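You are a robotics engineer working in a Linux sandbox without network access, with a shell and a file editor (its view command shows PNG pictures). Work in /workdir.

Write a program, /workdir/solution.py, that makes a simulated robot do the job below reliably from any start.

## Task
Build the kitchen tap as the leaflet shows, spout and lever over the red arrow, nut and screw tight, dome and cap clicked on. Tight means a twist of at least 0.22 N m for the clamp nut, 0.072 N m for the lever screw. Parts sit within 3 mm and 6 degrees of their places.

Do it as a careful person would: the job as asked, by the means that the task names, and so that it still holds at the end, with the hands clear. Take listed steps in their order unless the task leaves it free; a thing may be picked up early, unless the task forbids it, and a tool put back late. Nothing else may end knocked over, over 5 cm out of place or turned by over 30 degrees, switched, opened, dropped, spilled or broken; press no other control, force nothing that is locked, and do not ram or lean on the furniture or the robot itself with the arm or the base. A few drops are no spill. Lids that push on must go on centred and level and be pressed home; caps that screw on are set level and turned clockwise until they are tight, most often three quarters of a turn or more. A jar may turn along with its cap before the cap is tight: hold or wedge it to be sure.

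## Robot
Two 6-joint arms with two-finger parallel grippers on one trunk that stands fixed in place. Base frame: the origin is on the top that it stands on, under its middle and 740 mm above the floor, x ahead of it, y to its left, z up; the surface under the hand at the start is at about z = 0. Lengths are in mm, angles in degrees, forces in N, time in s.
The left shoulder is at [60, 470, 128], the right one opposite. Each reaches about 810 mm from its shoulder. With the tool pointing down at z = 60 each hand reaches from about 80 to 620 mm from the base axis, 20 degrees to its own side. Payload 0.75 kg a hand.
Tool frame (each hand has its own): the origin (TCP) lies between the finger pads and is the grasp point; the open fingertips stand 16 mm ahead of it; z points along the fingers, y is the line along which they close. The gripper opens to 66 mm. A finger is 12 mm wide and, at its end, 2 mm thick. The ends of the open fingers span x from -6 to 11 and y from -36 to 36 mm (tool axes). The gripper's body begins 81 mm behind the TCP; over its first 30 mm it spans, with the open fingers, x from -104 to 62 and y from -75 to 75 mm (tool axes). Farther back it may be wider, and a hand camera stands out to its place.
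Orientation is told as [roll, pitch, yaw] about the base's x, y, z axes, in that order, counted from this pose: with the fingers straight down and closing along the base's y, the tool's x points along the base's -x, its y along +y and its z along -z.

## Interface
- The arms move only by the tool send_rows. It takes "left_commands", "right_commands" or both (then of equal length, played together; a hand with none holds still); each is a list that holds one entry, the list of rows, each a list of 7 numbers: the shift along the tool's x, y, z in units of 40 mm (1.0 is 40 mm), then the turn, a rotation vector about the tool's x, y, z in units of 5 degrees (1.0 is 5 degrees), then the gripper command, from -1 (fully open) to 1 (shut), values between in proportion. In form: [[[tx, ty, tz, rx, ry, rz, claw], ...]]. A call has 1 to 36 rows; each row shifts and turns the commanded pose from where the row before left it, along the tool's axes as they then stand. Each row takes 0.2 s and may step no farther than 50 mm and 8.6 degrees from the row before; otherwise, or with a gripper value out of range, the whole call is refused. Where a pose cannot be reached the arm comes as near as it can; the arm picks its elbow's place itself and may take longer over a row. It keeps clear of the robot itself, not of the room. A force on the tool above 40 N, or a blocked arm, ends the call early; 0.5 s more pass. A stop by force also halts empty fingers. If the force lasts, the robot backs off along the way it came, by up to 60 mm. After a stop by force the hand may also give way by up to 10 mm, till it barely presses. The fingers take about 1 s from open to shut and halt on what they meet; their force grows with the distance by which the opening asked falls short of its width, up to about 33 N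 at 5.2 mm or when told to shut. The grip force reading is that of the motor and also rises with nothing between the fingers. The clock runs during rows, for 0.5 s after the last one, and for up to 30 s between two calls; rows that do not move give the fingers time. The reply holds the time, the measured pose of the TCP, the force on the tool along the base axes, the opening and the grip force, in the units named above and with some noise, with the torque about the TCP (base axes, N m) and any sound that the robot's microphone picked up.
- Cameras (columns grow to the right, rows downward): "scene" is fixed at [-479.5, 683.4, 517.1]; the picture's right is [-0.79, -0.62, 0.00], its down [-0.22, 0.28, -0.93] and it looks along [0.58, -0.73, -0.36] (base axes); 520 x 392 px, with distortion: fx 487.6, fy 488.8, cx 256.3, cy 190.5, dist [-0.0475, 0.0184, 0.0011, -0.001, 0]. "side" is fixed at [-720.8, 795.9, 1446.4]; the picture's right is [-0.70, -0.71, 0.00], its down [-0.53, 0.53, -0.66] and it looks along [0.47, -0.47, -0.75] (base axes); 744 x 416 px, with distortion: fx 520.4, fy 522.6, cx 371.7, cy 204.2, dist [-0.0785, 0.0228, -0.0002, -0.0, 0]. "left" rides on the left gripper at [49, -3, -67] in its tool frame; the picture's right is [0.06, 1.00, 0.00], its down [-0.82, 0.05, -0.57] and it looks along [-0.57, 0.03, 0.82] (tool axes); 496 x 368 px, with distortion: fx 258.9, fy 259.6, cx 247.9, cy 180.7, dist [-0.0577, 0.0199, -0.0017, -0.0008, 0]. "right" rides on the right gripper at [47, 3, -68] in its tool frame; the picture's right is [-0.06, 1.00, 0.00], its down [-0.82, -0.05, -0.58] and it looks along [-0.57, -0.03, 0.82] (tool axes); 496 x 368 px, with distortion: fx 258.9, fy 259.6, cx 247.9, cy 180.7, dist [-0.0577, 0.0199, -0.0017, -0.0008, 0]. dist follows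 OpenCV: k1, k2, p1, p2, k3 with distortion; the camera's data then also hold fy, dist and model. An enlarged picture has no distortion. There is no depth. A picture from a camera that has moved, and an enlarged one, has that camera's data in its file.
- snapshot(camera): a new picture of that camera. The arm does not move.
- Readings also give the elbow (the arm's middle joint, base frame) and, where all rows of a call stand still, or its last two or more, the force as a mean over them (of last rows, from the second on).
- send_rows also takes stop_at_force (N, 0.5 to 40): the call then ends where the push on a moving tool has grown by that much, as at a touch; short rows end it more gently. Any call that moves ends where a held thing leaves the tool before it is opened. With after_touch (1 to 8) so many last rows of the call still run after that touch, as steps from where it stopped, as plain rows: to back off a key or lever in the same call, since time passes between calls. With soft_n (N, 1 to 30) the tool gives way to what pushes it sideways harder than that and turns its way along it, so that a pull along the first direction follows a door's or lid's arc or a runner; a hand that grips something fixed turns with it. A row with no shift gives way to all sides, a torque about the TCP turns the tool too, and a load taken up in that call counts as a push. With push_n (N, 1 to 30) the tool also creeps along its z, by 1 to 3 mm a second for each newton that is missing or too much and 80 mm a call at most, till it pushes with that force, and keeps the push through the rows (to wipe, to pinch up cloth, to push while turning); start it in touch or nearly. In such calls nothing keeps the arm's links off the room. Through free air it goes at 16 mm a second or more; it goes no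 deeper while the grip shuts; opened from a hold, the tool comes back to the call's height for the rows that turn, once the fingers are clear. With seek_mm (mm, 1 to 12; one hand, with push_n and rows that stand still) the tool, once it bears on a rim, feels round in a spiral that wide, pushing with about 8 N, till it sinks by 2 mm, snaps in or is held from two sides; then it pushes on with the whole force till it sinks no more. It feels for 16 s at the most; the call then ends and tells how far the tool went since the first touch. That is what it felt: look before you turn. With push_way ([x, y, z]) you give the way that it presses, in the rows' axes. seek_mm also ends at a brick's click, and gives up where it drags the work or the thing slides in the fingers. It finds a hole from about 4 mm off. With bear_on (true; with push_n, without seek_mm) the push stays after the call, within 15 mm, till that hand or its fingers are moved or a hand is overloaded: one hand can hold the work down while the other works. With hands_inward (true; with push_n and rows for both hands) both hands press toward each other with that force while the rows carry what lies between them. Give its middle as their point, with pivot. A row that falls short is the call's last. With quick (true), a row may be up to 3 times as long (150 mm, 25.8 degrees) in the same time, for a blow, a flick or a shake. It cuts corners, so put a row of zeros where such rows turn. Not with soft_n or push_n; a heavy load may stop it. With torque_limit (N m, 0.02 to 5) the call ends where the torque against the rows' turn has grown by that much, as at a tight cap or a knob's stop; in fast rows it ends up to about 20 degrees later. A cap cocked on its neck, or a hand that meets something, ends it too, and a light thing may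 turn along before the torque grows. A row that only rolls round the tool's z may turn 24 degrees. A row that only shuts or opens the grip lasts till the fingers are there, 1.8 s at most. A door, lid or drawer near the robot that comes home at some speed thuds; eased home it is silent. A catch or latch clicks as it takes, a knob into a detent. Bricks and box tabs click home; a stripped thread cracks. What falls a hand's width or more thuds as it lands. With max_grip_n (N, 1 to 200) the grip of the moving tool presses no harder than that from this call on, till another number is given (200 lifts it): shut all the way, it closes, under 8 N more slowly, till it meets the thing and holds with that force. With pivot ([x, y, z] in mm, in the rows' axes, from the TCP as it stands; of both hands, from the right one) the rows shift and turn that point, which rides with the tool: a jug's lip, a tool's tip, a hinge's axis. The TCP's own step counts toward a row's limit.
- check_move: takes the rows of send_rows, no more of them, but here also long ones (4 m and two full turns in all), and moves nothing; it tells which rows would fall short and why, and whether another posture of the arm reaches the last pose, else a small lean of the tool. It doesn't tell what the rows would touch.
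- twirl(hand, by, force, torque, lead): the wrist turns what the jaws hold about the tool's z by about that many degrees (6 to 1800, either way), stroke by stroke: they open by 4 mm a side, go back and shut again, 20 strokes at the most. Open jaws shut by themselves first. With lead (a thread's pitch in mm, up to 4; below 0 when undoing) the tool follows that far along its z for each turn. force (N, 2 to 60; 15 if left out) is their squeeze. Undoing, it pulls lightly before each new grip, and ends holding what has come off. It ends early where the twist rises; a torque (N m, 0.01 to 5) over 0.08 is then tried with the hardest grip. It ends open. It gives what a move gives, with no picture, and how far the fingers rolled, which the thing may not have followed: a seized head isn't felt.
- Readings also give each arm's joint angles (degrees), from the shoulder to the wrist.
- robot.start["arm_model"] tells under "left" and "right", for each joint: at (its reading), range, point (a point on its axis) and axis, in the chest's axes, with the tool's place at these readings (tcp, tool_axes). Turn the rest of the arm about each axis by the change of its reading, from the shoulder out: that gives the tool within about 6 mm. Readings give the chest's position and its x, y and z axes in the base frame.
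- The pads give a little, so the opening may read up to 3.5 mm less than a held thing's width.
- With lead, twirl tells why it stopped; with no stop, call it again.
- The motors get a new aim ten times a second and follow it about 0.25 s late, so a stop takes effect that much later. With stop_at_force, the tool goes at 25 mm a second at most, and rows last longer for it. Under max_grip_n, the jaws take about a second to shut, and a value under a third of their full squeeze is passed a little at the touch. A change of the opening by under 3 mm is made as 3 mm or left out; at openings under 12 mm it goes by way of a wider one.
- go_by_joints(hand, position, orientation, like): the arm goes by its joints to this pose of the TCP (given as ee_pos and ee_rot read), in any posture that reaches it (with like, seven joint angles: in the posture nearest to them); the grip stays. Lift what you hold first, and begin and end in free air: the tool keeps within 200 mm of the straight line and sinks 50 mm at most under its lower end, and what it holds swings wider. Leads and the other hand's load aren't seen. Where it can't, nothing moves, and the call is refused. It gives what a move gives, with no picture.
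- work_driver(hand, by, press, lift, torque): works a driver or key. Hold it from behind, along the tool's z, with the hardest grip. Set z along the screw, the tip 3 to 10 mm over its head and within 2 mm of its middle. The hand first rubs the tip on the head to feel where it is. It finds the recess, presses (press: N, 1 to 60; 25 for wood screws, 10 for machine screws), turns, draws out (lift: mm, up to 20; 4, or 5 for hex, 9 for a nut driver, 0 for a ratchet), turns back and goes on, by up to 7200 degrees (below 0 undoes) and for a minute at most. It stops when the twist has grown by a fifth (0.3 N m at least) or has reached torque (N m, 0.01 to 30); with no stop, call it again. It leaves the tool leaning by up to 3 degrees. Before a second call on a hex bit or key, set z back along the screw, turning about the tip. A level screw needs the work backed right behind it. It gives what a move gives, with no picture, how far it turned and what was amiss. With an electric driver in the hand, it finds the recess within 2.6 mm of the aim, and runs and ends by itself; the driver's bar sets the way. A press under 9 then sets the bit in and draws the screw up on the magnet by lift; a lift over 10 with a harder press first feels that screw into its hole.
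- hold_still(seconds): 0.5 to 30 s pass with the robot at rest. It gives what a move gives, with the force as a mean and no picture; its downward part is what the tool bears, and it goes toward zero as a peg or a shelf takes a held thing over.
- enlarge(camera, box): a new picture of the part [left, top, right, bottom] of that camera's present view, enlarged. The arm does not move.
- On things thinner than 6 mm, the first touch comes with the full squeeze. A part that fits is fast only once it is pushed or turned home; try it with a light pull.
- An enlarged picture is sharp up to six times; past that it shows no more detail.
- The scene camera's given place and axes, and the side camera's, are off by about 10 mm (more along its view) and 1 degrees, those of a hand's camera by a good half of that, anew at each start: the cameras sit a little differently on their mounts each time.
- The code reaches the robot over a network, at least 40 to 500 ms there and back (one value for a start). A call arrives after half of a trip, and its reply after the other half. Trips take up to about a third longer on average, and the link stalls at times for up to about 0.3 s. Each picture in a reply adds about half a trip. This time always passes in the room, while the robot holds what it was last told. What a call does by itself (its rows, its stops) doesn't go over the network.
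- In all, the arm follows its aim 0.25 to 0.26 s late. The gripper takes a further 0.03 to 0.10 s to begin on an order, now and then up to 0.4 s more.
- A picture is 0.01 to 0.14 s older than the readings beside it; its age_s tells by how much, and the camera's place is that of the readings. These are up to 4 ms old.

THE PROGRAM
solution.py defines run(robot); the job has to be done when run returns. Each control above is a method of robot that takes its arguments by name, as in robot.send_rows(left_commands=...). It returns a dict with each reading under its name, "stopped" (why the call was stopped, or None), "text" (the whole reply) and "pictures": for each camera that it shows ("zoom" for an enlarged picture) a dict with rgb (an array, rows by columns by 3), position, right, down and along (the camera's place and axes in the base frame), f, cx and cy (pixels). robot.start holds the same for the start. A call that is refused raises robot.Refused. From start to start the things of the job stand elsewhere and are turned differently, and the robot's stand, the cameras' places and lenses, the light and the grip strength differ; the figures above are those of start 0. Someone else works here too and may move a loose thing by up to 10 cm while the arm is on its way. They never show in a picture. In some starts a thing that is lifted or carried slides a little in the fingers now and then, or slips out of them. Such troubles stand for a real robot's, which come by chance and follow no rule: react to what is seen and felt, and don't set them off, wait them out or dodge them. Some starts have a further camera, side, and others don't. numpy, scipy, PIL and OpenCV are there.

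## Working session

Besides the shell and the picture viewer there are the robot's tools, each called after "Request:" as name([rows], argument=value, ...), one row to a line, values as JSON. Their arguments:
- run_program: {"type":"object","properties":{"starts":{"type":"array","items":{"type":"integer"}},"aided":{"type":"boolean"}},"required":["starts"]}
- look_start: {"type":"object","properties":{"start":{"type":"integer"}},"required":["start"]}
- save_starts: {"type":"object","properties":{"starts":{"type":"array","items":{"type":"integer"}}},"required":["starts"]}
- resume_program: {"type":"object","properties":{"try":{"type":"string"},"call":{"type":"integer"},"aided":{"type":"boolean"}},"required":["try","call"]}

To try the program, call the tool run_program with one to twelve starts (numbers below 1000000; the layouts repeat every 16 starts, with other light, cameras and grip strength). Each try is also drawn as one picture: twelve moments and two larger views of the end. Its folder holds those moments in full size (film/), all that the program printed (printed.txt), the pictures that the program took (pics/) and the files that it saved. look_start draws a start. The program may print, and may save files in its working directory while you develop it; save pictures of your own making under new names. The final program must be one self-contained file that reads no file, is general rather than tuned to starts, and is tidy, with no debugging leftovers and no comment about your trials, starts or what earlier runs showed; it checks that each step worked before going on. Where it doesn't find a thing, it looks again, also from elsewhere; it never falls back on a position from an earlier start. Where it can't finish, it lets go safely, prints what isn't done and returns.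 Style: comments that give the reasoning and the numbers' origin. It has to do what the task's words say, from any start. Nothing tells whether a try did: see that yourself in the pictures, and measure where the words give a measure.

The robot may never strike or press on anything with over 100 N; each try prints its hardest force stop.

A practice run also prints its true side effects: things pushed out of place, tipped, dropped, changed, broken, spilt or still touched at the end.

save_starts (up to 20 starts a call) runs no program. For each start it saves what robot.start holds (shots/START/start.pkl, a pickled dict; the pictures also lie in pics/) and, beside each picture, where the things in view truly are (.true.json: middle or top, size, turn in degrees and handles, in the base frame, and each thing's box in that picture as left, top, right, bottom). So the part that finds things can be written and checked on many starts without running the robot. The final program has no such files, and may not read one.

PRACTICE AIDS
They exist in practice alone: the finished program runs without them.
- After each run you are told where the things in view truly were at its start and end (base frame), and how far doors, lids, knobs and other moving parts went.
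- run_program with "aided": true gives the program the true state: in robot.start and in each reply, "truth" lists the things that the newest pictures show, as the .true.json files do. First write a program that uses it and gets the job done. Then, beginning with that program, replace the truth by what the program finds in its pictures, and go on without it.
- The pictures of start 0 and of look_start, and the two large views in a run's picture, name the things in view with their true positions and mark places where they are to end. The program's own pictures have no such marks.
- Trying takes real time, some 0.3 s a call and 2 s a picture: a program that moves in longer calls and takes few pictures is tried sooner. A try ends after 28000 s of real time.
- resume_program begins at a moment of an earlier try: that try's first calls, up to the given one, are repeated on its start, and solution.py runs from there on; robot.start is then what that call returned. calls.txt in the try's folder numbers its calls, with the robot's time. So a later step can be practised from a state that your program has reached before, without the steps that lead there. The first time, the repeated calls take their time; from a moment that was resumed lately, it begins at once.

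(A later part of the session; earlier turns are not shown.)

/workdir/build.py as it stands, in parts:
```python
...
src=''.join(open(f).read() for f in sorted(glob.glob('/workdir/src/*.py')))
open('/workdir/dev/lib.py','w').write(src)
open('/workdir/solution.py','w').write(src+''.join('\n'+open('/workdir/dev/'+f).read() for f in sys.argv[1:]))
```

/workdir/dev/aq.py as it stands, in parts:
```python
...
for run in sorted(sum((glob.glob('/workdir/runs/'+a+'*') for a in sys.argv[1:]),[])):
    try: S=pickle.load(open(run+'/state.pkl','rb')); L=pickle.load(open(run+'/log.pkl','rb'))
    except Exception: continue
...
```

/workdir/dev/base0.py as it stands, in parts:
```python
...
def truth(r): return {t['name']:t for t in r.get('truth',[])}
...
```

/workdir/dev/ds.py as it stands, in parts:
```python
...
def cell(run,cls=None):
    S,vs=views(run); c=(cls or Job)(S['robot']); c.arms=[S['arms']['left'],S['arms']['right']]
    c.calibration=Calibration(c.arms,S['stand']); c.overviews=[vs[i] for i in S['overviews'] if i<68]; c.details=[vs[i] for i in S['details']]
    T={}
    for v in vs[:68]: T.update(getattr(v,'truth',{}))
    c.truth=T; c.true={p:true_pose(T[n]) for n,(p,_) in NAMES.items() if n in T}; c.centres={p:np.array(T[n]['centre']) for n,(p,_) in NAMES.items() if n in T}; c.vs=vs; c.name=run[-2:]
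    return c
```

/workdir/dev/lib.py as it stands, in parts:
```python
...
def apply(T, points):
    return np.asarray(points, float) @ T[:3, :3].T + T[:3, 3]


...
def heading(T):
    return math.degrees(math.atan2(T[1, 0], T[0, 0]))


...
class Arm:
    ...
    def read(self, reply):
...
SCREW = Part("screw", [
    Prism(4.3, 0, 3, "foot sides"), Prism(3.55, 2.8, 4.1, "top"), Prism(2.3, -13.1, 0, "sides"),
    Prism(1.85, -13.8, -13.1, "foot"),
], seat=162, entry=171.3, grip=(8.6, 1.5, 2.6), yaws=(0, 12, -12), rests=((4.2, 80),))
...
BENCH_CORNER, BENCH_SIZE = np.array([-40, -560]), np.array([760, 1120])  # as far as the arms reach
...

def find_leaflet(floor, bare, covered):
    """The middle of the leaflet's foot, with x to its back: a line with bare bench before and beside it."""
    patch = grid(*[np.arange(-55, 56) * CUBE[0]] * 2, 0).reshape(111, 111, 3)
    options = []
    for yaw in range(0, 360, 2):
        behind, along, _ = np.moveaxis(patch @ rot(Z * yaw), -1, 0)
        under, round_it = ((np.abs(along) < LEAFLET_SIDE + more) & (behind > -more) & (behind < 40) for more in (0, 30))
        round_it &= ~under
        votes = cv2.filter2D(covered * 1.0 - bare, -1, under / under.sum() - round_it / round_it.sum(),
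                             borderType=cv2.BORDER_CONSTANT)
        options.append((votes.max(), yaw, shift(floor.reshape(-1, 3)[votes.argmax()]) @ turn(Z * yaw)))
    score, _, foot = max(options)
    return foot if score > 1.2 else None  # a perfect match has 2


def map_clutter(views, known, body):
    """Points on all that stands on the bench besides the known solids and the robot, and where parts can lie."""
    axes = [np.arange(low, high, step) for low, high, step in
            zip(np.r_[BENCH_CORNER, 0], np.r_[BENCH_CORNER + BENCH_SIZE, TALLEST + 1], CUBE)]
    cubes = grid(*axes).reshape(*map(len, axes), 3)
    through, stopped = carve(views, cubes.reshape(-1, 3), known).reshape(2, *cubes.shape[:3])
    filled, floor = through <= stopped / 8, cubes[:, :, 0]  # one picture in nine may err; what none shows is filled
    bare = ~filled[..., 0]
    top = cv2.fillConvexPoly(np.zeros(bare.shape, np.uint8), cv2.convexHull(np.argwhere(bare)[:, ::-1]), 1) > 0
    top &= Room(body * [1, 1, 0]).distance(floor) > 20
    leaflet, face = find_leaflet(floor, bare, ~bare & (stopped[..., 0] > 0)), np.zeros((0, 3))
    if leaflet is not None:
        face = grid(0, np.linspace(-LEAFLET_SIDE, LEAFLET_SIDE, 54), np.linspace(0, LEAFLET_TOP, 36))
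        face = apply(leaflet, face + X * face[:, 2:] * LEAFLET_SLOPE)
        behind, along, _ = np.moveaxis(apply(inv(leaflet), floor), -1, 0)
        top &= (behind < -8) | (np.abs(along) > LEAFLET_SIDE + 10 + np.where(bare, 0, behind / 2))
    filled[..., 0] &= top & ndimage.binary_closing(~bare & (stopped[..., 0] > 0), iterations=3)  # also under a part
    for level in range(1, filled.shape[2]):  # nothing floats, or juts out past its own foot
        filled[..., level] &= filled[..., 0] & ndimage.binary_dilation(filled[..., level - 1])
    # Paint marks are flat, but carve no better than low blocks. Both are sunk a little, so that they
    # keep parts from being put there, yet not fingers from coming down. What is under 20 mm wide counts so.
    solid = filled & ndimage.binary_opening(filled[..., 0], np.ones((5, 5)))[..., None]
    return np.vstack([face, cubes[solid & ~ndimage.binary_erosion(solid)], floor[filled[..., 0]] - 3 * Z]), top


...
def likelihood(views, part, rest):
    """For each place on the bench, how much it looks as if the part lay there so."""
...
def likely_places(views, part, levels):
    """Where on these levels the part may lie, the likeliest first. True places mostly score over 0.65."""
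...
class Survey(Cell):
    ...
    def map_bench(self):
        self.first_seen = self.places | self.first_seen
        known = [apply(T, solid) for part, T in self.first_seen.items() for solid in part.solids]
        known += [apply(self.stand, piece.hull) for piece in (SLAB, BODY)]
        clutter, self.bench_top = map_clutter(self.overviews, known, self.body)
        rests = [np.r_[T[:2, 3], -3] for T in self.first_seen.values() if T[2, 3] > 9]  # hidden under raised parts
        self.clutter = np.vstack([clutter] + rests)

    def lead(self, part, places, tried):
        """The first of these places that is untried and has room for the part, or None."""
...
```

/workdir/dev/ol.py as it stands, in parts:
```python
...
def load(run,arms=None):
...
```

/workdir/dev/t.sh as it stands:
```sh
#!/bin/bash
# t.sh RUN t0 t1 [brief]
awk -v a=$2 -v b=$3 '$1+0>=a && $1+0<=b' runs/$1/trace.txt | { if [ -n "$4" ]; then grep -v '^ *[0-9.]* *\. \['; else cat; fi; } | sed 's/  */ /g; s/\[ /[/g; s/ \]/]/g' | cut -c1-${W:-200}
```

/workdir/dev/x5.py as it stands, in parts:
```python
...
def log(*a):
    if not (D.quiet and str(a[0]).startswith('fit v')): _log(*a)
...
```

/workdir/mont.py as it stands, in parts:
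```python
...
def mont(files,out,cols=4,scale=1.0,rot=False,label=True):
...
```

Request:
run_program(starts=[0,2,4,7,9,10,12,13], aided=true)

```text
start 0: the program ran to its end; ended at 419 s after 207 calls; force stops 2, the hardest at 64 N; side effects: tap leaflet is still touched; picture: runs/026_start0/film.png
truly, at the start (base frame, mm): base ring middle [141.0, 1.0, 5.0], turned -170.0 degrees; tap spout middle [290.0, 313.0, 43.0], turned -90.0 degrees; slip ring middle [165.0, 322.0, 15.0], turned -89.0 degrees; tap cartridge middle [228.0, -172.0, 33.0], turned -131.0 degrees; tap lever middle [315.0, -24.0, 7.0], turned -67.0 degrees; clamp nut middle [339.0, 98.0, 7.0], turned 77.0 degrees; dome cover middle [39.0, -275.0, 12.0], turned 120.0 degrees; lever screw middle [152.0, 98.0, 4.0], turned -6.0 degrees; lever cap middle [241.0, -255.0, 5.0], turned 145.0 degrees; cross screwdriver middle [359.0, -184.0, 106.0], turned 92.0 degrees; leaflet middle [508.0, 70.0, 133.0], turned -84.0 degrees
truly, at the end (base frame, mm): base ring middle [141.0, 1.0, 5.0], turned -170.0 degrees; tap spout middle [290.0, 313.0, 43.0], turned -90.0 degrees; slip ring middle [165.0, 322.0, 15.0], turned -89.0 degrees; tap cartridge middle [228.0, -172.0, 33.0], turned -131.0 degrees; tap lever middle [315.0, -24.0, 7.0], turned -67.0 degrees; clamp nut middle [339.0, 98.0, 7.0], turned 77.0 degrees; dome cover middle [39.0, -275.0, 12.0], turned 120.0 degrees; lever screw middle [152.0, 98.0, 4.0], turned -6.0 degrees; lever cap middle [241.0, -255.0, 5.0], turned 145.0 degrees; leaflet middle [630.0, 106.0, 143.0], turned -90.0 degrees; cross screwdriver middle [359.0, -184.0, 106.0], turned 92.0 degrees
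CRASH ts limit at 64 N (the readings are from after the stop); the commanded pose is now the measured one

start 2: the program ran to its end; ended at 420 s after 352 calls; force stops 0; side effects: none; picture: runs/026_start2/film.png
truly, at the start (base frame, mm): base ring middle [159.0, 105.0, 5.0], turned 6.0 degrees; tap spout middle [444.0, 126.0, 28.0], turned -96.0 degrees; slip ring middle [265.0, 320.0, 15.0], turned -90.0 degrees; tap cartridge middle [409.0, -65.0, 33.0], turned 70.0 degrees; tap lever middle [295.0, -122.0, 7.0], turned 66.0 degrees; clamp nut middle [383.0, -225.0, 7.0], turned 61.0 degrees; dome cover middle [211.0, -181.0, 12.0], turned -175.0 degrees; lever screw middle [300.0, 176.0, 4.0], turned 25.0 degrees; lever cap middle [455.0, -282.0, 5.0], turned 128.0 degrees; cross screwdriver middle [459.0, -185.0, 106.0], turned 92.0 degrees; leaflet middle [625.0, 129.0, 133.0], turned -84.0 degrees
truly, at the end (base frame, mm): base ring middle [153.0, 118.0, 5.0], turned 13.0 degrees; tap spout middle [473.0, 107.0, 19.0], turned -82.0 degrees; slip ring middle [265.0, 320.0, 15.0], turned -90.0 degrees; tap cartridge middle [323.0, -164.0, 16.0], turned -81.0 degrees; tap lever middle [310.0, -55.0, 9.0], turned -145.0 degrees; clamp nut middle [332.0, -280.0, 7.0], turned 60.0 degrees; dome cover middle [153.0, -128.0, 12.0], turned -174.0 degrees; lever screw middle [300.0, 176.0, 4.0], turned 25.0 degrees; lever cap middle [420.0, -297.0, 5.0], turned 115.0 degrees; leaflet middle [625.0, 129.0, 133.0], turned -84.0 degrees; cross screwdriver middle [456.0, -185.0, 106.0], turned 96.0 degrees

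start 4: the program ran to its end; ended at 384 s after 339 calls; force stops 0; side effects: none; picture: runs/026_start4/film.png
truly, at the start (base frame, mm): base ring middle [98.0, 230.0, 5.0], turned 92.0 degrees; tap spout middle [349.0, 307.0, 28.0], turned -32.0 degrees; slip ring middle [215.0, 270.0, 15.0], turned -90.0 degrees; tap cartridge middle [193.0, 91.0, 33.0], turned -93.0 degrees; tap lever middle [295.0, -158.0, 9.0], turned 119.0 degrees; clamp nut middle [149.0, -127.0, 7.0], turned -101.0 degrees; dome cover middle [57.0, -249.0, 12.0], turned 126.0 degrees; lever cap middle [369.0, -105.0, 5.0], turned 169.0 degrees; cross screwdriver middle [409.0, -235.0, 106.0], turned 92.0 degrees; leaflet middle [611.0, 69.0, 133.0], turned -86.0 degrees
truly, at the end (base frame, mm):

start 7: the program ran to its end; ended at 440 s after 352 calls; force stops 0; side effects: none; picture: runs/026_start7/film.png
truly, at the start (base frame, mm): base ring middle [422.0, 100.0, 5.0], turned 107.0 degrees; tap spout middle [340.0, 263.0, 43.0], turned -90.0 degrees; slip ring middle [215.0, 270.0, 15.0], turned -90.0 degrees; tap cartridge middle [117.0, -25.0, 33.0], turned -177.0 degrees; tap lever middle [497.0, -147.0, 7.0], turned 73.0 degrees; clamp nut middle [276.0, -249.0, 7.0], turned 71.0 degrees; dome cover middle [145.0, -238.0, 12.0], turned -166.0 degrees; lever screw middle [429.0, -336.0, 3.0], turned 94.0 degrees; lever cap middle [399.0, -21.0, 5.0], turned 118.0 degrees; cross screwdriver middle [409.0, -235.0, 106.0], turned 92.0 degrees; leaflet middle [588.0, 155.0, 133.0], turned -86.0 degrees
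truly, at the end (base frame, mm):

start 9: the program ran to its end; ended at 473 s after 364 calls; force stops 0; side effects: tap spout was dropped, not set down; tap cartridge was dropped, not set down; tap lever was dropped, not set down; picture: runs/026_start9/film.png
truly, at the start (base frame, mm): base ring middle [292.0, 344.0, 5.0], turned -173.0 degrees; tap spout middle [343.0, 174.0, 28.0], turned 99.0 degrees; slip ring middle [210.0, 318.0, 15.0], turned -96.0 degrees; tap cartridge middle [132.0, 116.0, 33.0], turned 13.0 degrees; tap lever middle [260.0, -263.0, 7.0], turned 161.0 degrees; clamp nut middle [175.0, -65.0, 7.0], turned -102.0 degrees; dome cover middle [155.0, -220.0, 12.0], turned 180.0 degrees; lever screw middle [113.0, 9.0, 3.0], turned -95.0 degrees; lever cap middle [493.0, -64.0, 5.0], turned -9.0 degrees; cross screwdriver middle [409.0, -185.0, 106.0], turned 92.0 degrees; leaflet middle [550.0, 299.0, 133.0], turned -81.0 degrees
truly, at the end (base frame, mm): base ring middle [281.0, 351.0, 5.0], turned -170.0 degrees; tap spout middle [376.0, 238.0, 19.0], turned 117.0 degrees; slip ring middle [210.0, 318.0, 15.0], turned -96.0 degrees; tap cartridge middle [32.0, 181.0, 18.0], turned 62.0 degrees; tap lever middle [161.0, -256.0, 15.0], turned -102.0 degrees; clamp nut middle [169.0, -78.0, 7.0], turned -102.0 degrees; dome cover middle [120.0, -252.0, 12.0], turned -170.0 degrees; lever screw middle [113.0, 9.0, 3.0], turned -95.0 degrees; lever cap middle [506.0, -50.0, 5.0], turned 28.0 degrees; leaflet middle [550.0, 299.0, 133.0], turned -81.0 degrees; cross screwdriver middle [409.0, -185.0, 106.0], turned 92.0 degrees

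start 10: the program ran to its end; ended at 472 s after 319 calls; force stops 0; side effects: none; picture: runs/026_start10/film.png
truly, at the start (base frame, mm): base ring middle [82.0, 176.0, 5.0], turned -64.0 degrees; tap spout middle [417.0, 39.0, 28.0], turned 97.0 degrees; slip ring middle [215.0, 270.0, 15.0], turned -90.0 degrees; tap cartridge middle [303.0, -216.0, 33.0], turned 23.0 degrees; tap lever middle [49.0, -270.0, 7.0], turned -100.0 degrees; clamp nut middle [72.0, -114.0, 7.0], turned 96.0 degrees; dome cover middle [503.0, -299.0, 12.0], turned -162.0 degrees; lever screw middle [306.0, -267.0, 3.0], turned -46.0 degrees; lever cap middle [357.0, -112.0, 5.0], turned -165.0 degrees; cross screwdriver middle [409.0, -234.0, 106.0], turned 92.0 degrees; leaflet middle [606.0, 30.0, 133.0], turned -93.0 degrees
truly, at the end (base frame, mm): base ring middle [81.0, 184.0, 5.0], turned -58.0 degrees; tap spout middle [415.0, 59.0, 28.0], turned 96.0 degrees; slip ring middle [215.0, 270.0, 15.0], turned -90.0 degrees; tap cartridge middle [250.0, -297.0, 19.0], turned -31.0 degrees; tap lever middle [-58.0, -319.0, 9.0], turned 50.0 degrees; clamp nut middle [72.0, -126.0, 7.0], turned 95.0 degrees; dome cover middle [497.0, -303.0, 12.0], turned 92.0 degrees; lever screw middle [306.0, -267.0, 3.0], turned -46.0 degrees; lever cap middle [338.0, -123.0, 5.0], turned -172.0 degrees; cross screwdriver middle [409.0, -234.0, 106.0], turned 92.0 degrees; leaflet middle [606.0, 30.0, 133.0], turned -93.0 degrees

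start 12: the program ran to its end; ended at 428 s after 343 calls; force stops 0; side effects: tap spout was dropped, not set down; tap lever was dropped, not set down; tap cartridge was dropped, not set down; picture: runs/026_start12/film.png
truly, at the start (base frame, mm): base ring middle [155.0, 192.0, 5.0], turned 0.0 degrees; tap spout middle [340.0, 263.0, 43.0], turned -90.0 degrees; slip ring middle [215.0, 270.0, 15.0], turned -90.0 degrees; tap cartridge middle [426.0, 117.0, 33.0], turned 22.0 degrees; tap lever middle [397.0, -16.0, 7.0], turned 29.0 degrees; clamp nut middle [366.0, -356.0, 7.0], turned -152.0 degrees; dome cover middle [217.0, -118.0, 12.0], turned 3.0 degrees; lever screw middle [195.0, -7.0, 3.0], turned 70.0 degrees; lever cap middle [345.0, -255.0, 5.0], turned -147.0 degrees; cross screwdriver middle [409.0, -234.0, 106.0], turned 92.0 degrees; leaflet middle [596.0, 130.0, 133.0], turned -83.0 degrees
truly, at the end (base frame, mm): base ring middle [151.0, 203.0, 5.0], turned -7.0 degrees; tap spout middle [349.0, 253.0, 28.0], turned -123.0 degrees; slip ring middle [215.0, 270.0, 15.0], turned -90.0 degrees; tap cartridge middle [420.0, 125.0, 33.0], turned 35.0 degrees; tap lever middle [408.0, -8.0, 9.0], turned 48.0 degrees; clamp nut middle [298.0, -432.0, 7.0], turned 73.0 degrees; dome cover middle [230.0, -141.0, 12.0], turned 4.0 degrees; lever screw middle [195.0, -7.0, 3.0], turned 70.0 degrees; lever cap middle [276.0, -151.0, 5.0], turned 20.0 degrees; cross screwdriver middle [409.0, -234.0, 106.0], turned 92.0 degrees; leaflet middle [596.0, 130.0, 133.0], turned -83.0 degrees

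start 13: the program ran to its end; ended at 494 s after 315 calls; force stops 0; side effects: none; picture: runs/026_start13/film.png
truly, at the start (base frame, mm): base ring middle [297.0, 250.0, 5.0], turned 124.0 degrees; tap spout middle [400.0, 134.0, 28.0], turned 97.0 degrees; slip ring middle [215.0, 270.0, 15.0], turned -90.0 degrees; tap cartridge middle [483.0, -234.0, 33.0], turned 167.0 degrees; tap lever middle [298.0, -121.0, 9.0], turned 133.0 degrees; clamp nut middle [513.0, -104.0, 7.0], turned -47.0 degrees; dome cover middle [168.0, -186.0, 12.0], turned 150.0 degrees; lever screw middle [190.0, 36.0, 3.0], turned -28.0 degrees; lever cap middle [224.0, -369.0, 5.0], turned -132.0 degrees; cross screwdriver middle [409.0, -235.0, 106.0], turned 92.0 degrees; leaflet middle [580.0, 179.0, 133.0], turned -97.0 degrees
truly, at the end (base frame, mm): base ring middle [286.0, 255.0, 5.0], turned 116.0 degrees; tap spout middle [392.0, 146.0, 28.0], turned 90.0 degrees; slip ring middle [215.0, 270.0, 15.0], turned -90.0 degrees; tap cartridge middle [477.0, -180.0, 17.0], turned 174.0 degrees; tap lever middle [298.0, -121.0, 9.0], turned 133.0 degrees; clamp nut middle [513.0, -104.0, 7.0], turned -47.0 degrees; dome cover middle [210.0, -111.0, 12.0], turned 151.0 degrees; lever screw middle [190.0, 36.0, 3.0], turned -28.0 degrees; lever cap middle [209.0, -390.0, 5.0], turned -59.0 degrees; cross screwdriver middle [408.0, -234.0, 106.0], turned 41.0 degrees; leaflet middle [580.0, 179.0, 133.0], turned -97.0 degrees
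```

```bash
cd /workdir && grep -vE '^ *[0-9.]* *\. \[|fit v' runs/026_start0/trace.txt | sed 's/  */ /g; s/\[ /[/g' | cut -c1-150 | tail -n +22 | head -70; grep -H DROP runs/026*/trace.txt | sed 's/runs.026_start//; s/.trace.txt://; s/  */ /g; s/\.0//g; s/DROP//' | cut -c1-120
```

```text
 119.9 BEST v76 slip ring Fit([166.3 322.4 11.8] h1.1 l0.0 s0.83 n83) mark [166.3 322.4 16.8] true ([165.0, 322.0, 15.0], 91.0, 0, [12.0, 17.0]) [('sl
 119.9 inspect([291. 230. 0.],spout) #108
 124.4 BEST v77 spout Fit([292. 219.5 5. ] h90.0 l14.0 s0.89 n125) mark [291.9 231.2 51.5] true ([290.0, 313.0, 43.0], 90.0, 0, [0.0, 86.0]) [('spou',
 124.4 heading [291.8 219.5 5. ] h89.0 l14.0
 124.4 inspect([340. 99. 0.],clamp nut) #110
 128.9 BEST v78 clamp nut Fit([339.5 98. 0.4] h2.2 l0.0 s1.00 n96) mark [339.5 98. 14.4] true ([339.0, 98.0, 7.0], -103.0, 0, [0.0, 14.0]) [('clam', 1
 128.9 inspect([143. 2. 0.],base ring) #112
 134.2 BEST v79 base ring Fit([142.5 1.6 -0.6] h6.9 l0.0 s0.97 n148) mark [142.5 1.6 9.4] true ([141.0, 1.0, 5.0], 10.0, 0, [0.0, 10.0]) [('base', 0.9
 134.2 inspect([231. -169. 0.],cartridge) #114
 147.5 BEST v80 cartridge Fit([231.5 -169.7 -3.6] h48.5 l0.1 s0.93 n115) mark [231.5 -169.7 29.9] true ([228.0, -172.0, 33.0], 49.0, 0, [0.0, 66.0]) [
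 147.5 heading [231.5 -169.7 -3.6] h48.5 l0.1
 147.5 inspect([243. -253. 0.],cap) #118
 151.8 BEST v81 cap Fit([243.9 -254. -0.3] h-1.0 l0.0 s0.97 n31) mark [243.9 -254. 8.2] true ([241.0, -255.0, 5.0], -35.0, 0, [0.0, 11.0]) [('cap', 0.
 151.8 inspect([42. -273. 0.],dome) #120
 155.5 BEST v82 dome Fit([40.7 -274.3 -0.1] h-2.3 l0.3 s0.98 n141) mark [40.8 -274.3 17.8] true ([39.0, -275.0, 12.0], -60.0, 0, [0.0, 25.0]) [('dome'
 155.5 inspect([329. -54. 0.],lever) #122
 160.8 BEST v83 lever Fit([330.5 -54.7 3.9] h112.7 l6.1 s0.79 n123) mark [329.8 -53.1 20.3] true ([315.0, -24.0, 7.0], 113.0, 6, [-7.0, 22.0]) [('leve
 160.8 heading [330.5 -54.7 3.9] h112.7 l6.1
 160.8 map_bench() #124
 160.8 locate(base ring) #124
 160.8 locate -> True
 160.8 locate(spout) #124
 160.8 locate -> True
 160.8 locate(slip ring) #124
 160.8 locate -> True
 160.8 locate(cartridge) #124
 160.8 locate -> True
 160.8 locate(clamp nut) #124
 160.8 locate -> True
 160.8 locate(dome) #124
 160.8 locate -> True
 160.8 locate(lever) #124
 160.8 locate -> True
 160.8 locate(cap) #124
 160.8 locate -> True
 207.2 map_bench() #144
 207.2 search(.,.,.) #144
 207.2 inspect([693. -170. 0.],screw) #144
 223.7 BEST v92 cartridge Fit([699. -177.9 0.2] h92.2 l0.3 s0.14 n25) mark [698.9 -178. 33.7] true ([228.0, -172.0, 33.0], 49.0, 0, [0.0, 66.0]) [('sp
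 230.7 BEST v93 base ring Fit([691.5 -169.1 0.1] h0.0 l0.0 s0.12 n12) mark [691.5 -169.1 10.1] true ([141.0, 1.0, 5.0], 10.0, 0, [0.0, 10.0]) [('scre'
 230.7 inspect([692. -316. 0.],screw) #150
 237.4 BEST v94 lever Fit([698.2 -321.8 -3.7] h88.8 l0.1 s0.29 n24) mark [698.2 -321.8 12.8] true ([315.0, -24.0, 7.0], 113.0, 6, [-7.0, 22.0]) [('scr
 243.9 BEST v95 screw Fit([691.8 -321.8 4.2] h94.4 l80.0 s0.57 n33) mark [692.1 -326.7 3.3] true ([152.0, 98.0, 4.0], 174.0, 79, [-3.0, 10.0]) [('scre
 243.9 inspect([691. -344. 0.],screw) #154
 249.9 BEST v96 lever Fit([698.5 -336.3 -4.8] h-89.9 l0.2 s0.47 n36) mark [698.5 -336.3 11.7] true ([315.0, -24.0, 7.0], 113.0, 6, [-7.0, 22.0]) [('le
 257.6 BEST v97 screw Fit([692.4 -331.3 4.2] h89.1 l80.0 s0.50 n30) mark [692.3 -336.3 3.3] true ([152.0, 98.0, 4.0], 174.0, 79, [-3.0, 10.0]) [('scre
 257.6 inspect([693. -280. 0.],screw) #158
 264.2 BEST v98 screw Fit([693.3 -270.5 4.1] h93.1 l80.0 s0.54 n31) mark [693.5 -275.4 3.3] true ([152.0, 98.0, 4.0], 174.0, 79, [-3.0, 10.0]) [('scre
 271.3 BEST v99 cartridge Fit([708.3 -285.7 2.7] h-179.9 l0.2 s0.31 n27) mark [708.5 -285.7 36.2] true ([228.0, -172.0, 33.0], 49.0, 0, [0.0, 66.0]) [
 271.3 locate(screw) #162
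 279.5 search(.,.,.,(0,50.00)) #168
 279.5 inspect([692. -336. 0.],screw) #168
 283.5 BEST v105 lever Fit([698.4 -329.3 -4.7] h-90.2 l0.2 s0.49 n38) mark [698.4 -329.3 11.8] true ([315.0, -24.0, 7.0], 113.0, 6, [-7.0, 22.0]) [('l
 289.6 BEST v106 screw Fit([692.3 -338.9 4.1] h91.4 l80.0 s0.51 n28) mark [692.4 -343.8 3.3] true ([152.0, 98.0, 4.0], 174.0, 79, [-3.0, 10.0]) [('scr
 289.6 inspect([694. -197. 0.],screw) #172
 295.9 BEST v107 screw Fit([692.7 -182.1 4.3] h91.7 l80.0 s0.45 n35) mark [692.9 -187. 3.4] true ([152.0, 98.0, 4.0], 174.0, 79, [-3.0, 10.0]) [('scre
 304.0 BEST v108 cartridge Fit([698.7 -191.2 -2.6] h96.9 l0.3 s0.19 n22) mark [698.7 -191. 30.9] true ([228.0, -172.0, 33.0], 49.0, 0, [0.0, 66.0]) [(
 304.0 inspect([406. -222. 0.],screw) #176
 311.3 BEST v109 base ring Fit([408.9 -210. -2.9] h-0.0 l0.0 s0.10 n11) mark [408.9 -210. 7.1] true ([141.0, 1.0, 5.0], 10.0, 0, [0.0, 10.0]) [('cart'
 325.8 BEST v110 cartridge Fit([406.6 -222.6 3. ] h0.8 l0.3 s0.11 n22) mark [406.8 -222.6 36.5] true ([228.0, -172.0, 33.0], 49.0, 0, [0.0, 66.0]) [('
 336.9 search(.,.,.,(0,50.00)) #193
 336.9 inspect([304. -175. 0.],screw) #193
 342.7 BEST v121 base ring Fit([322.6 -167.9 -2.8] h1.7 l0.0 s0.11 n10) mark [322.6 -167.9 7.2] true ([141.0, 1.0, 5.0], 10.0, 0, [0.0, 10.0]) [('scre
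 352.9 BEST v122 cartridge Fit([311.1 -182.3 -0.2] h-179.9 l0.1 s0.12 n24) mark [311. -182.3 33.3] true ([228.0, -172.0, 33.0], 49.0, 0, [0.0, 66.0]) 
 352.9 inspect([693. -455. 0.],screw) #197
 365.4 >> send_rows stopped in row 34 (right hand): the force on the tool passed its limit at 55 N (the readings are from after the stop); the command
 365.4 !! inspect the right arm was stopped on its way: stopped in row 34 (right hand): the force on the tool passed its limit at 55 N (the readings a
 365.4 !! search the right arm was stopped on its way: stopped in row 34 (right hand): the force on the tool passed its limit at 55 N (the readings ar
 365.4 !! locate the right arm was stopped on its way: stopped in row 34 (right hand): the force on the tool passed its limit at 55 N (the readings ar
 365.4 !! survey the right arm was stopped on its way: stopped in row 34 (right hand): the force on the tool passed its limit at 55 N (the readings ar
10 249.2  cap from [319.5 -56.8 125.4] ([338, -123, 5], 8, 0, [0, 11]) views 92
10 286.4  dome from [ 463. -248.9 176.5] ([497, -303, 12], -88, 180, [0, 25]) views 103
10 332.5  lever from [ 89. -253.9 184.7] ([-58, -319, 9], -130, 178, [-2, 19]) views 114
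10 364.6  cartridge from [ 293. -154.6 153.5] ([250, -297, 19], 149, 90, [-7, 44]) views 125
10 394.6  clamp nut from [129.9 -86. 101.2] ([72, -126, 7], -85, 0, [0, 14]) views 136
10 431.2  base ring from [136.3 145.3 169.4] ([81, 184, 5], 122, 0, [0, 10]) views 147
10 461.9  spout from [355.1 78.2 192.4] ([415, 59, 28], -84, 14, [-39, 95]) views 158
12 248.1  cap from [ 315.5 -190.7 179.9] ([276, -151, 5], -160, 180, [0, 11]) views 96
12 272.8  dome from [238.8 -63.3 180.8] ([230, -141, 12], -176, 0, [0, 25]) views 107
12 301.2  lever from [349. -1.6 139.3] ([408, -8, 9], -132, 1, [-1, 18]) views 118
12 333.7  cartridge from [359.3 75.3 223.1] ([420, 125, 33], -145, 0, [0, 66]) views 128
12 366.8  clamp nut from [ 346.3 -294.4 180.2] ([298, -432, 7], -107, 180, [0, 14]) views 139
12 395.4  base ring from [189.9 146.1 110.4] ([151, 203, 5], 173, 0, [0, 10]) views 150
12 420.9  spout from [313.8 120.7 186.3] ([349, 253, 28], 57, 14, [-39, 95]) views 161
13 272.7  cap from [ 232.6 -301.3 154. ] ([209, -390, 5], 121, 0, [0, 11]) views 92
13 309.1  dome from [ 201.5 -133.5 184.5] ([210, -111, 12], -29, 180, [0, 25]) views 103
13 360.6  cartridge from [ 463.4 -202.8 142.1] ([477, -180, 17], -6, 90, [-7, 41]) views 114
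13 420  base ring from [289.3 191.1 162.8] ([286, 255, 5], -64, 0, [0, 10]) views 125
13 483.8  spout from [354.8 151.1 209.1] ([392, 146, 28], -90, 14, [-39, 95]) views 143
2 219  cap from [ 438.9 -243.2 129. ] ([420, -297, 5], -65, 180, [0, 11]) views 92
2 261.5  dome from [192.1 -76.9 188.3] ([153, -128, 12], 6, 0, [0, 25]) views 110
2 289.9  lever from [315.5 -28.6 153.2] ([310, -53, 9], 38, 178, [-2, 19]) views 121
2 319.1  cartridge from [406. -66.6 205. ] ([323, -164, 16], 99, 90, [-9, 42]) views 132
2 345.7  clamp nut from [ 364.2 -159.4 184.5] ([332, -280, 7], -120, 0, [0, 14]) views 143
2 374.6  base ring from [223.2 95.3 160.6] ([153, 118, 5], -167, 0, [0, 10]) views 154
2 411  spout from [365.6 60.7 208.6] ([473, 107, 19], 98, 90, [-14, 53]) views 166
4 201.4  cap from [320.1 -61.6 182.6] ([420, -34, 5], -58, 180, [0, 11]) views 92
4 232.9  dome from [ 96. -205.2 180.7] ([58, -256, 171], -54, 0, [158, 183]) views 103
4 258.1  lever from [270.4 -68.2 177.3] ([295, -158, 9], -61, 0, [0, 18]) views 114
4 287.5  cartridge from [232.9 45.8 157.7] ([193, 91, 33], 87, 0, [0, 66]) views 125
4 321.9  clamp nut from [187.4 -87.8 168.6] ([149, -127, 7], 79, 0, [0, 14]) views 136
4 351.6  base ring from [135.2 184.6 118.2] ([98, 230, 5], -88, 0, [0, 10]) views 147
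4 377.2  spout from [372.5 211.2 218.3] ([349, 307, 28], 148, 14, [-39, 95]) views 158
7 244.4  cap from [334. -3.4 116.2] ([393, -30, 5], -27, 180, [0, 11]) views 96
7 277.2  dome from [ 174.7 -176. 180.8] ([144, -242, 168], 14, 1, [155, 181]) views 107
7 314.8  lever from [439.3 -83.4 178.9] ([497, -147, 7], -107, 6, [-7, 22]) views 118
7 342.2  cartridge from [185.8 -17.2 182.1] ([117, -25, 33], 3, 0, [0, 66]) views 129
7 369.1  clamp nut from [ 270. -187.8 144.5] ([276, -249, 7], -109, 0, [0, 14]) views 140
7 403.6  base ring from [362.4 74.5 109.5] ([422, 100, 5], -73, 0, [0, 10]) views 151
7 433  spout from [316.6 128.3 177.4] ([340, 263, 43], 90, 0, [0, 86]) views 163
9 258.4  cap from [425.9 2.8 175.9] ([506, -50, 5], -152, 180, [0, 11]) views 99
9 303.1  dome from [ 176.4 -163.5 126.9] ([139, -251, 12], -4, 0, [0, 25]) views 108
9 329.8  lever from [ 230.3 -194.2 182.2] ([161, -256, 15], 78, 90, [-10, 40]) views 119
9 374.9  cartridge from [190.4 99.4 176.3] ([32, 181, 18], -118, 90, [-7, 44]) views 131
9 410  clamp nut from [215.4 -18.4 169. ] ([169, -78, 7], 78, 0, [0, 14]) views 142
9 440.4  base ring from [274.3 280.2 137. ] ([281, 351, 5], 10, 0, [0, 10]) views 153
9 466.5  spout from [302.7 198.7 219.8] ([376, 238, 19], -63, 90, [-14, 53]) views 164
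```

View /workdir/runs/026_start0/film.png

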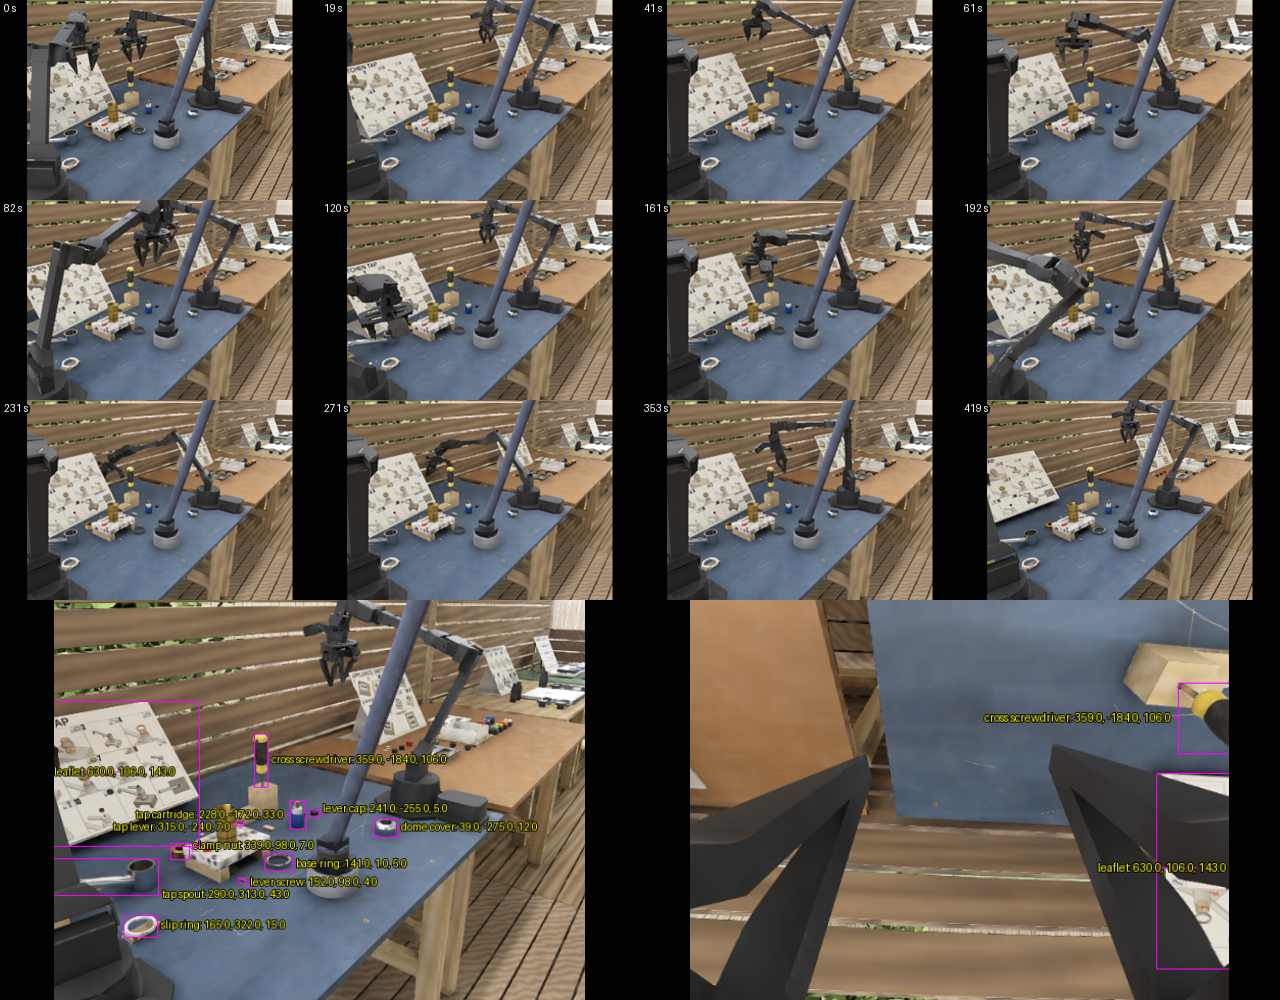

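```bash
cd /workdir && export OMP_NUM_THREADS=1; W=120 dev/t.sh 026_start0 365.5 420 1 | grep -v '!!' | head -40; cat dev/t15.py; cat dev/ds.py | head -40; python3 - <<'E'
import pickle,numpy as np
L=pickle.load(open('/workdir/runs/026_start0/log.pkl','rb')); last=None; t=0
for n,kw,r in L:
    t=r.get('clock',t)
    if r.get('stopped'): print(t,'STOP',r['right_ee_pos'],r['right_ee_rot'],r['left_ee_pos'],r['left_ee_rot'])
    for x in r.get('truth',[]):
        if x['name']=='leaflet' and x['centre']!=last: last=x['centre']; print(t,last,x['yaw'],x['tilt'])
E
```

```text
 376.6 >> send_rows stopped in row 6 (right hand): the arm was blocked (hand on something outside); the commanded pose i
 376.6 recover() #199
 376.6 survey() #199
 376.6 map_bench() #199
 376.6 search(.,.,.) #199
 376.6 locate(base ring) #199
 376.6 locate -> True
 376.6 locate(spout) #199
 376.6 locate -> True
 376.6 locate(slip ring) #199
 376.6 locate -> True
 376.6 locate(cartridge) #199
 376.6 locate -> True
 376.6 locate(clamp nut) #199
 376.6 locate -> True
 376.6 locate(dome) #199
 376.6 locate -> True
 376.6 locate(lever) #199
 376.6 locate -> True
 376.6 locate(cap) #199
 376.6 locate -> True
 376.6 map_bench() #199
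 376.6 search(.,.,.) #199
 376.6 inspect([647. 2. 0.],screw) #199
 391.6 BEST v123 base ring Fit([643.7 -6.7 3.] h0.0 l0.0 s0.02 n3) mark [643.7 -6.7 13.] true ([141.0, 1.0, 5.0], 10.0, 
 391.6 inspect([693. -173. 0.],screw) #201
 398.4 BEST v124 lever Fit([697.5 -168.6 -0.1] h-90.1 l0.0 s0.32 n27) mark [697.5 -168.6 16.4] true ([315.0, -24.0, 7.0]
 404.0 BEST v125 base ring Fit([692.6 -169.8 -3.2] h0.0 l0.1 s0.09 n10) mark [692.6 -169.8 6.8] true ([141.0, 1.0, 5.0],
 404.0 inspect([691. 156. 0.],screw) #205
 418.7 >> send_rows stopped in row 20 (left hand): the force on the tool passed its limit at 64 N (the readings are from
 418.7 Traceback (most recent call last):
 418.7 cpu 179
"""leads offline"""
from ds import *
import time,resource
for run in sys.argv[1:]:
    c=cell('/workdir/runs/'+run); t=time.time(); c.map_bench(); out=[]
    for p in PARTS:
        P=likely_places(c.details,p,(0,)); tried=[]; m=apply(c.true[p],p.mark)
        while (pl:=c.lead(p,P,tried)) is not None: tried.append(pl)
        v=likelihood(c.details,p,p.rests[-1 if p is SLIP_RING else 0]); i,j=(m[:2]-BENCH_CORNER).astype(int)
        out.append((p.name[:4],[k for k,pl in enumerate(tried) if np.linalg.norm((pl-m)[:2])<14],len(tried),round(float(v[i-10:i+10,j-10:j+10].max()),2),int(c.bench_top[i//5,j//5])))
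    print(c.name,out,round(time.time()-t),resource.getrusage(0).ru_maxrss//1000,flush=True)
"""survey dataset"""
from pv import *
exec(open('/workdir/dev/aid.py').read().split('def refresh')[0])
RUNS=sorted(glob.glob('/workdir/runs/023_*'))
def cell(run,cls=None):
    S,vs=views(run); c=(cls or Job)(S['robot']); c.arms=[S['arms']['left'],S['arms']['right']]
    c.calibration=Calibration(c.arms,S['stand']); c.overviews=[vs[i] for i in S['overviews'] if i<68]; c.details=[vs[i] for i in S['details']]
    T={}
    for v in vs[:68]: T.update(getattr(v,'truth',{}))
    c.truth=T; c.true={p:true_pose(T[n]) for n,(p,_) in NAMES.items() if n in T}; c.centres={p:np.array(T[n]['centre']) for n,(p,_) in NAMES.items() if n in T}; c.vs=vs; c.name=run[-2:]
    return c
0.0 [508.0, 70.0, 133.0] -84.0 0
365.4 STOP [668.8, -469.3, 230.0] [5.6, 29.2, -131.4] [310.8, 434.5, 316.6] [0.0, -6.7, -7.7]
376.6 STOP [672.4, -426.3, 242.9] [3.9, 30.7, -144.9] [310.2, 434.9, 316.8] [0.1, -6.7, -7.7]
391.6 [497.0, 91.0, 133.0] -84.0 0
398.4 [534.0, 78.0, 133.0] -76.0 0
418.7 STOP [310.8, -443.3, 322.1] [-0.3, -8.0, 7.6] [611.3, 234.9, 200.9] [-18.0, 35.8, 90.2]
418.7 [630.0, 106.0, 143.0] -90.0 9
```

```bash
cd /workdir && export OMP_NUM_THREADS=1; cat > dev/t16.py <<'E'
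"""maps and screw leads offline"""
from ds import *
import lib
fl=lib.find_leaflet; src=open('/workdir/dev/lib.py').read(); a=src.index('def find_leaflet'); b=src.index('def map_clutter')
exec(src[a:b].replace('    return foot if','    print("  leaflet",round(score,2),foot[:2,3],round(heading(foot))); SHOW.append((bare,covered))\n    return foot if'),lib.__dict__); lib.SHOW=[]
ims=[]
for run in sys.argv[1:]:
    c=cell('/workdir/runs/'+run); S=pickle.load(open('/workdir/runs/'+run+'/state.pkl','rb')); c.places={p:T for p,T in c.true.items() if p is not SCREW}
    O=[c.vs[i] for i in S['overviews']]; print(run,len(O),c.truth['leaflet']['centre'])
    for n in sorted({len(c.overviews),min(30,len(O)),len(O)}):
        c.overviews=O[:n]; c.map_bench(); b,cv=lib.SHOW[-1]; im=np.dstack([b*200,c.bench_top*90,cv*200]).astype(np.uint8); ims.append(cv2.resize(im[::-1,::-1],None,fx=2.5,fy=2.5,interpolation=0))
    v=likelihood(c.details,SCREW,SCREW.rests[0]); m=apply(c.true[SCREW],SCREW.mark); i,j=(m[:2]-BENCH_CORNER).astype(int); print('  screw',v[i-10:i+10,j-10:j+10].max())
    P=likely_places(c.details,SCREW,(0,)); tried=[]
    while (pl:=c.lead(SCREW,P,tried)) is not None: tried.append(pl)
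    print('  ',[(int(p[0]),int(p[1]),round(float(v[tuple((p[:2]-BENCH_CORNER).astype(int))]),2)) for p in tried])
    ims.append(cv2.resize(np.dstack([(v*255).clip(0,255).astype(np.uint8)]*3)[::-1,::-1],ims[-1].shape[1::-1],interpolation=cv2.INTER_AREA))
mont(ims,'v/a.png',2,1)
E
python3 dev/t16.py 026_start0
```

```text
026_start0 33 [508.0, 70.0, 133.0]
  leaflet 1.91 [415.  60.] 6
  leaflet 1.9 [415.  55.] 6
  leaflet 1.93 [610.  80.] -174
  screw 0.5580873
   [(647, 2, 0.7), (693, -173, 0.7), (691, 156, 0.67), (692, -316, 0.63), (693, -18, 0.63), (693, -90, 0.63), (691, -344, 0.62), (693, -116, 0.62), (693, -280, 0.62), (693, -140, 0.61), (692, -371, 0.6), (616, 166, 0.6), (694, -44, 0.59), (692, -262, 0.56), (665, 25, 0.53), (692, 137, 0.53), (579, 379, 0.52), (692, -222, 0.52), (694, 32, 0.51), (317, 409, 0.51), (656, 55, 0.5), (647, -478, 0.5), (692, -195, 0.49), (309, 389, 0.49), (647, -114, 0.48), (687, 238, 0.48), (691, 281, 0.48), (644, -211, 0.48), (648, -50, 0.47), (651, 230, 0.46), (694, 11, 0.45), (692, 214, 0.45), (529, 357, 0.45), (359, -222, 0.44), (641, 92, 0.44), (651, -83, 0.44), (668, -73, 0.43), (692, 183, 0.42), (643, 147, 0.42), (630, 224, 0.42), (545, -166, 0.41), (330, -174, 0.41), (369, 481, 0.41), (390, -211, 0.41), (305, 431, 0.4)]
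```

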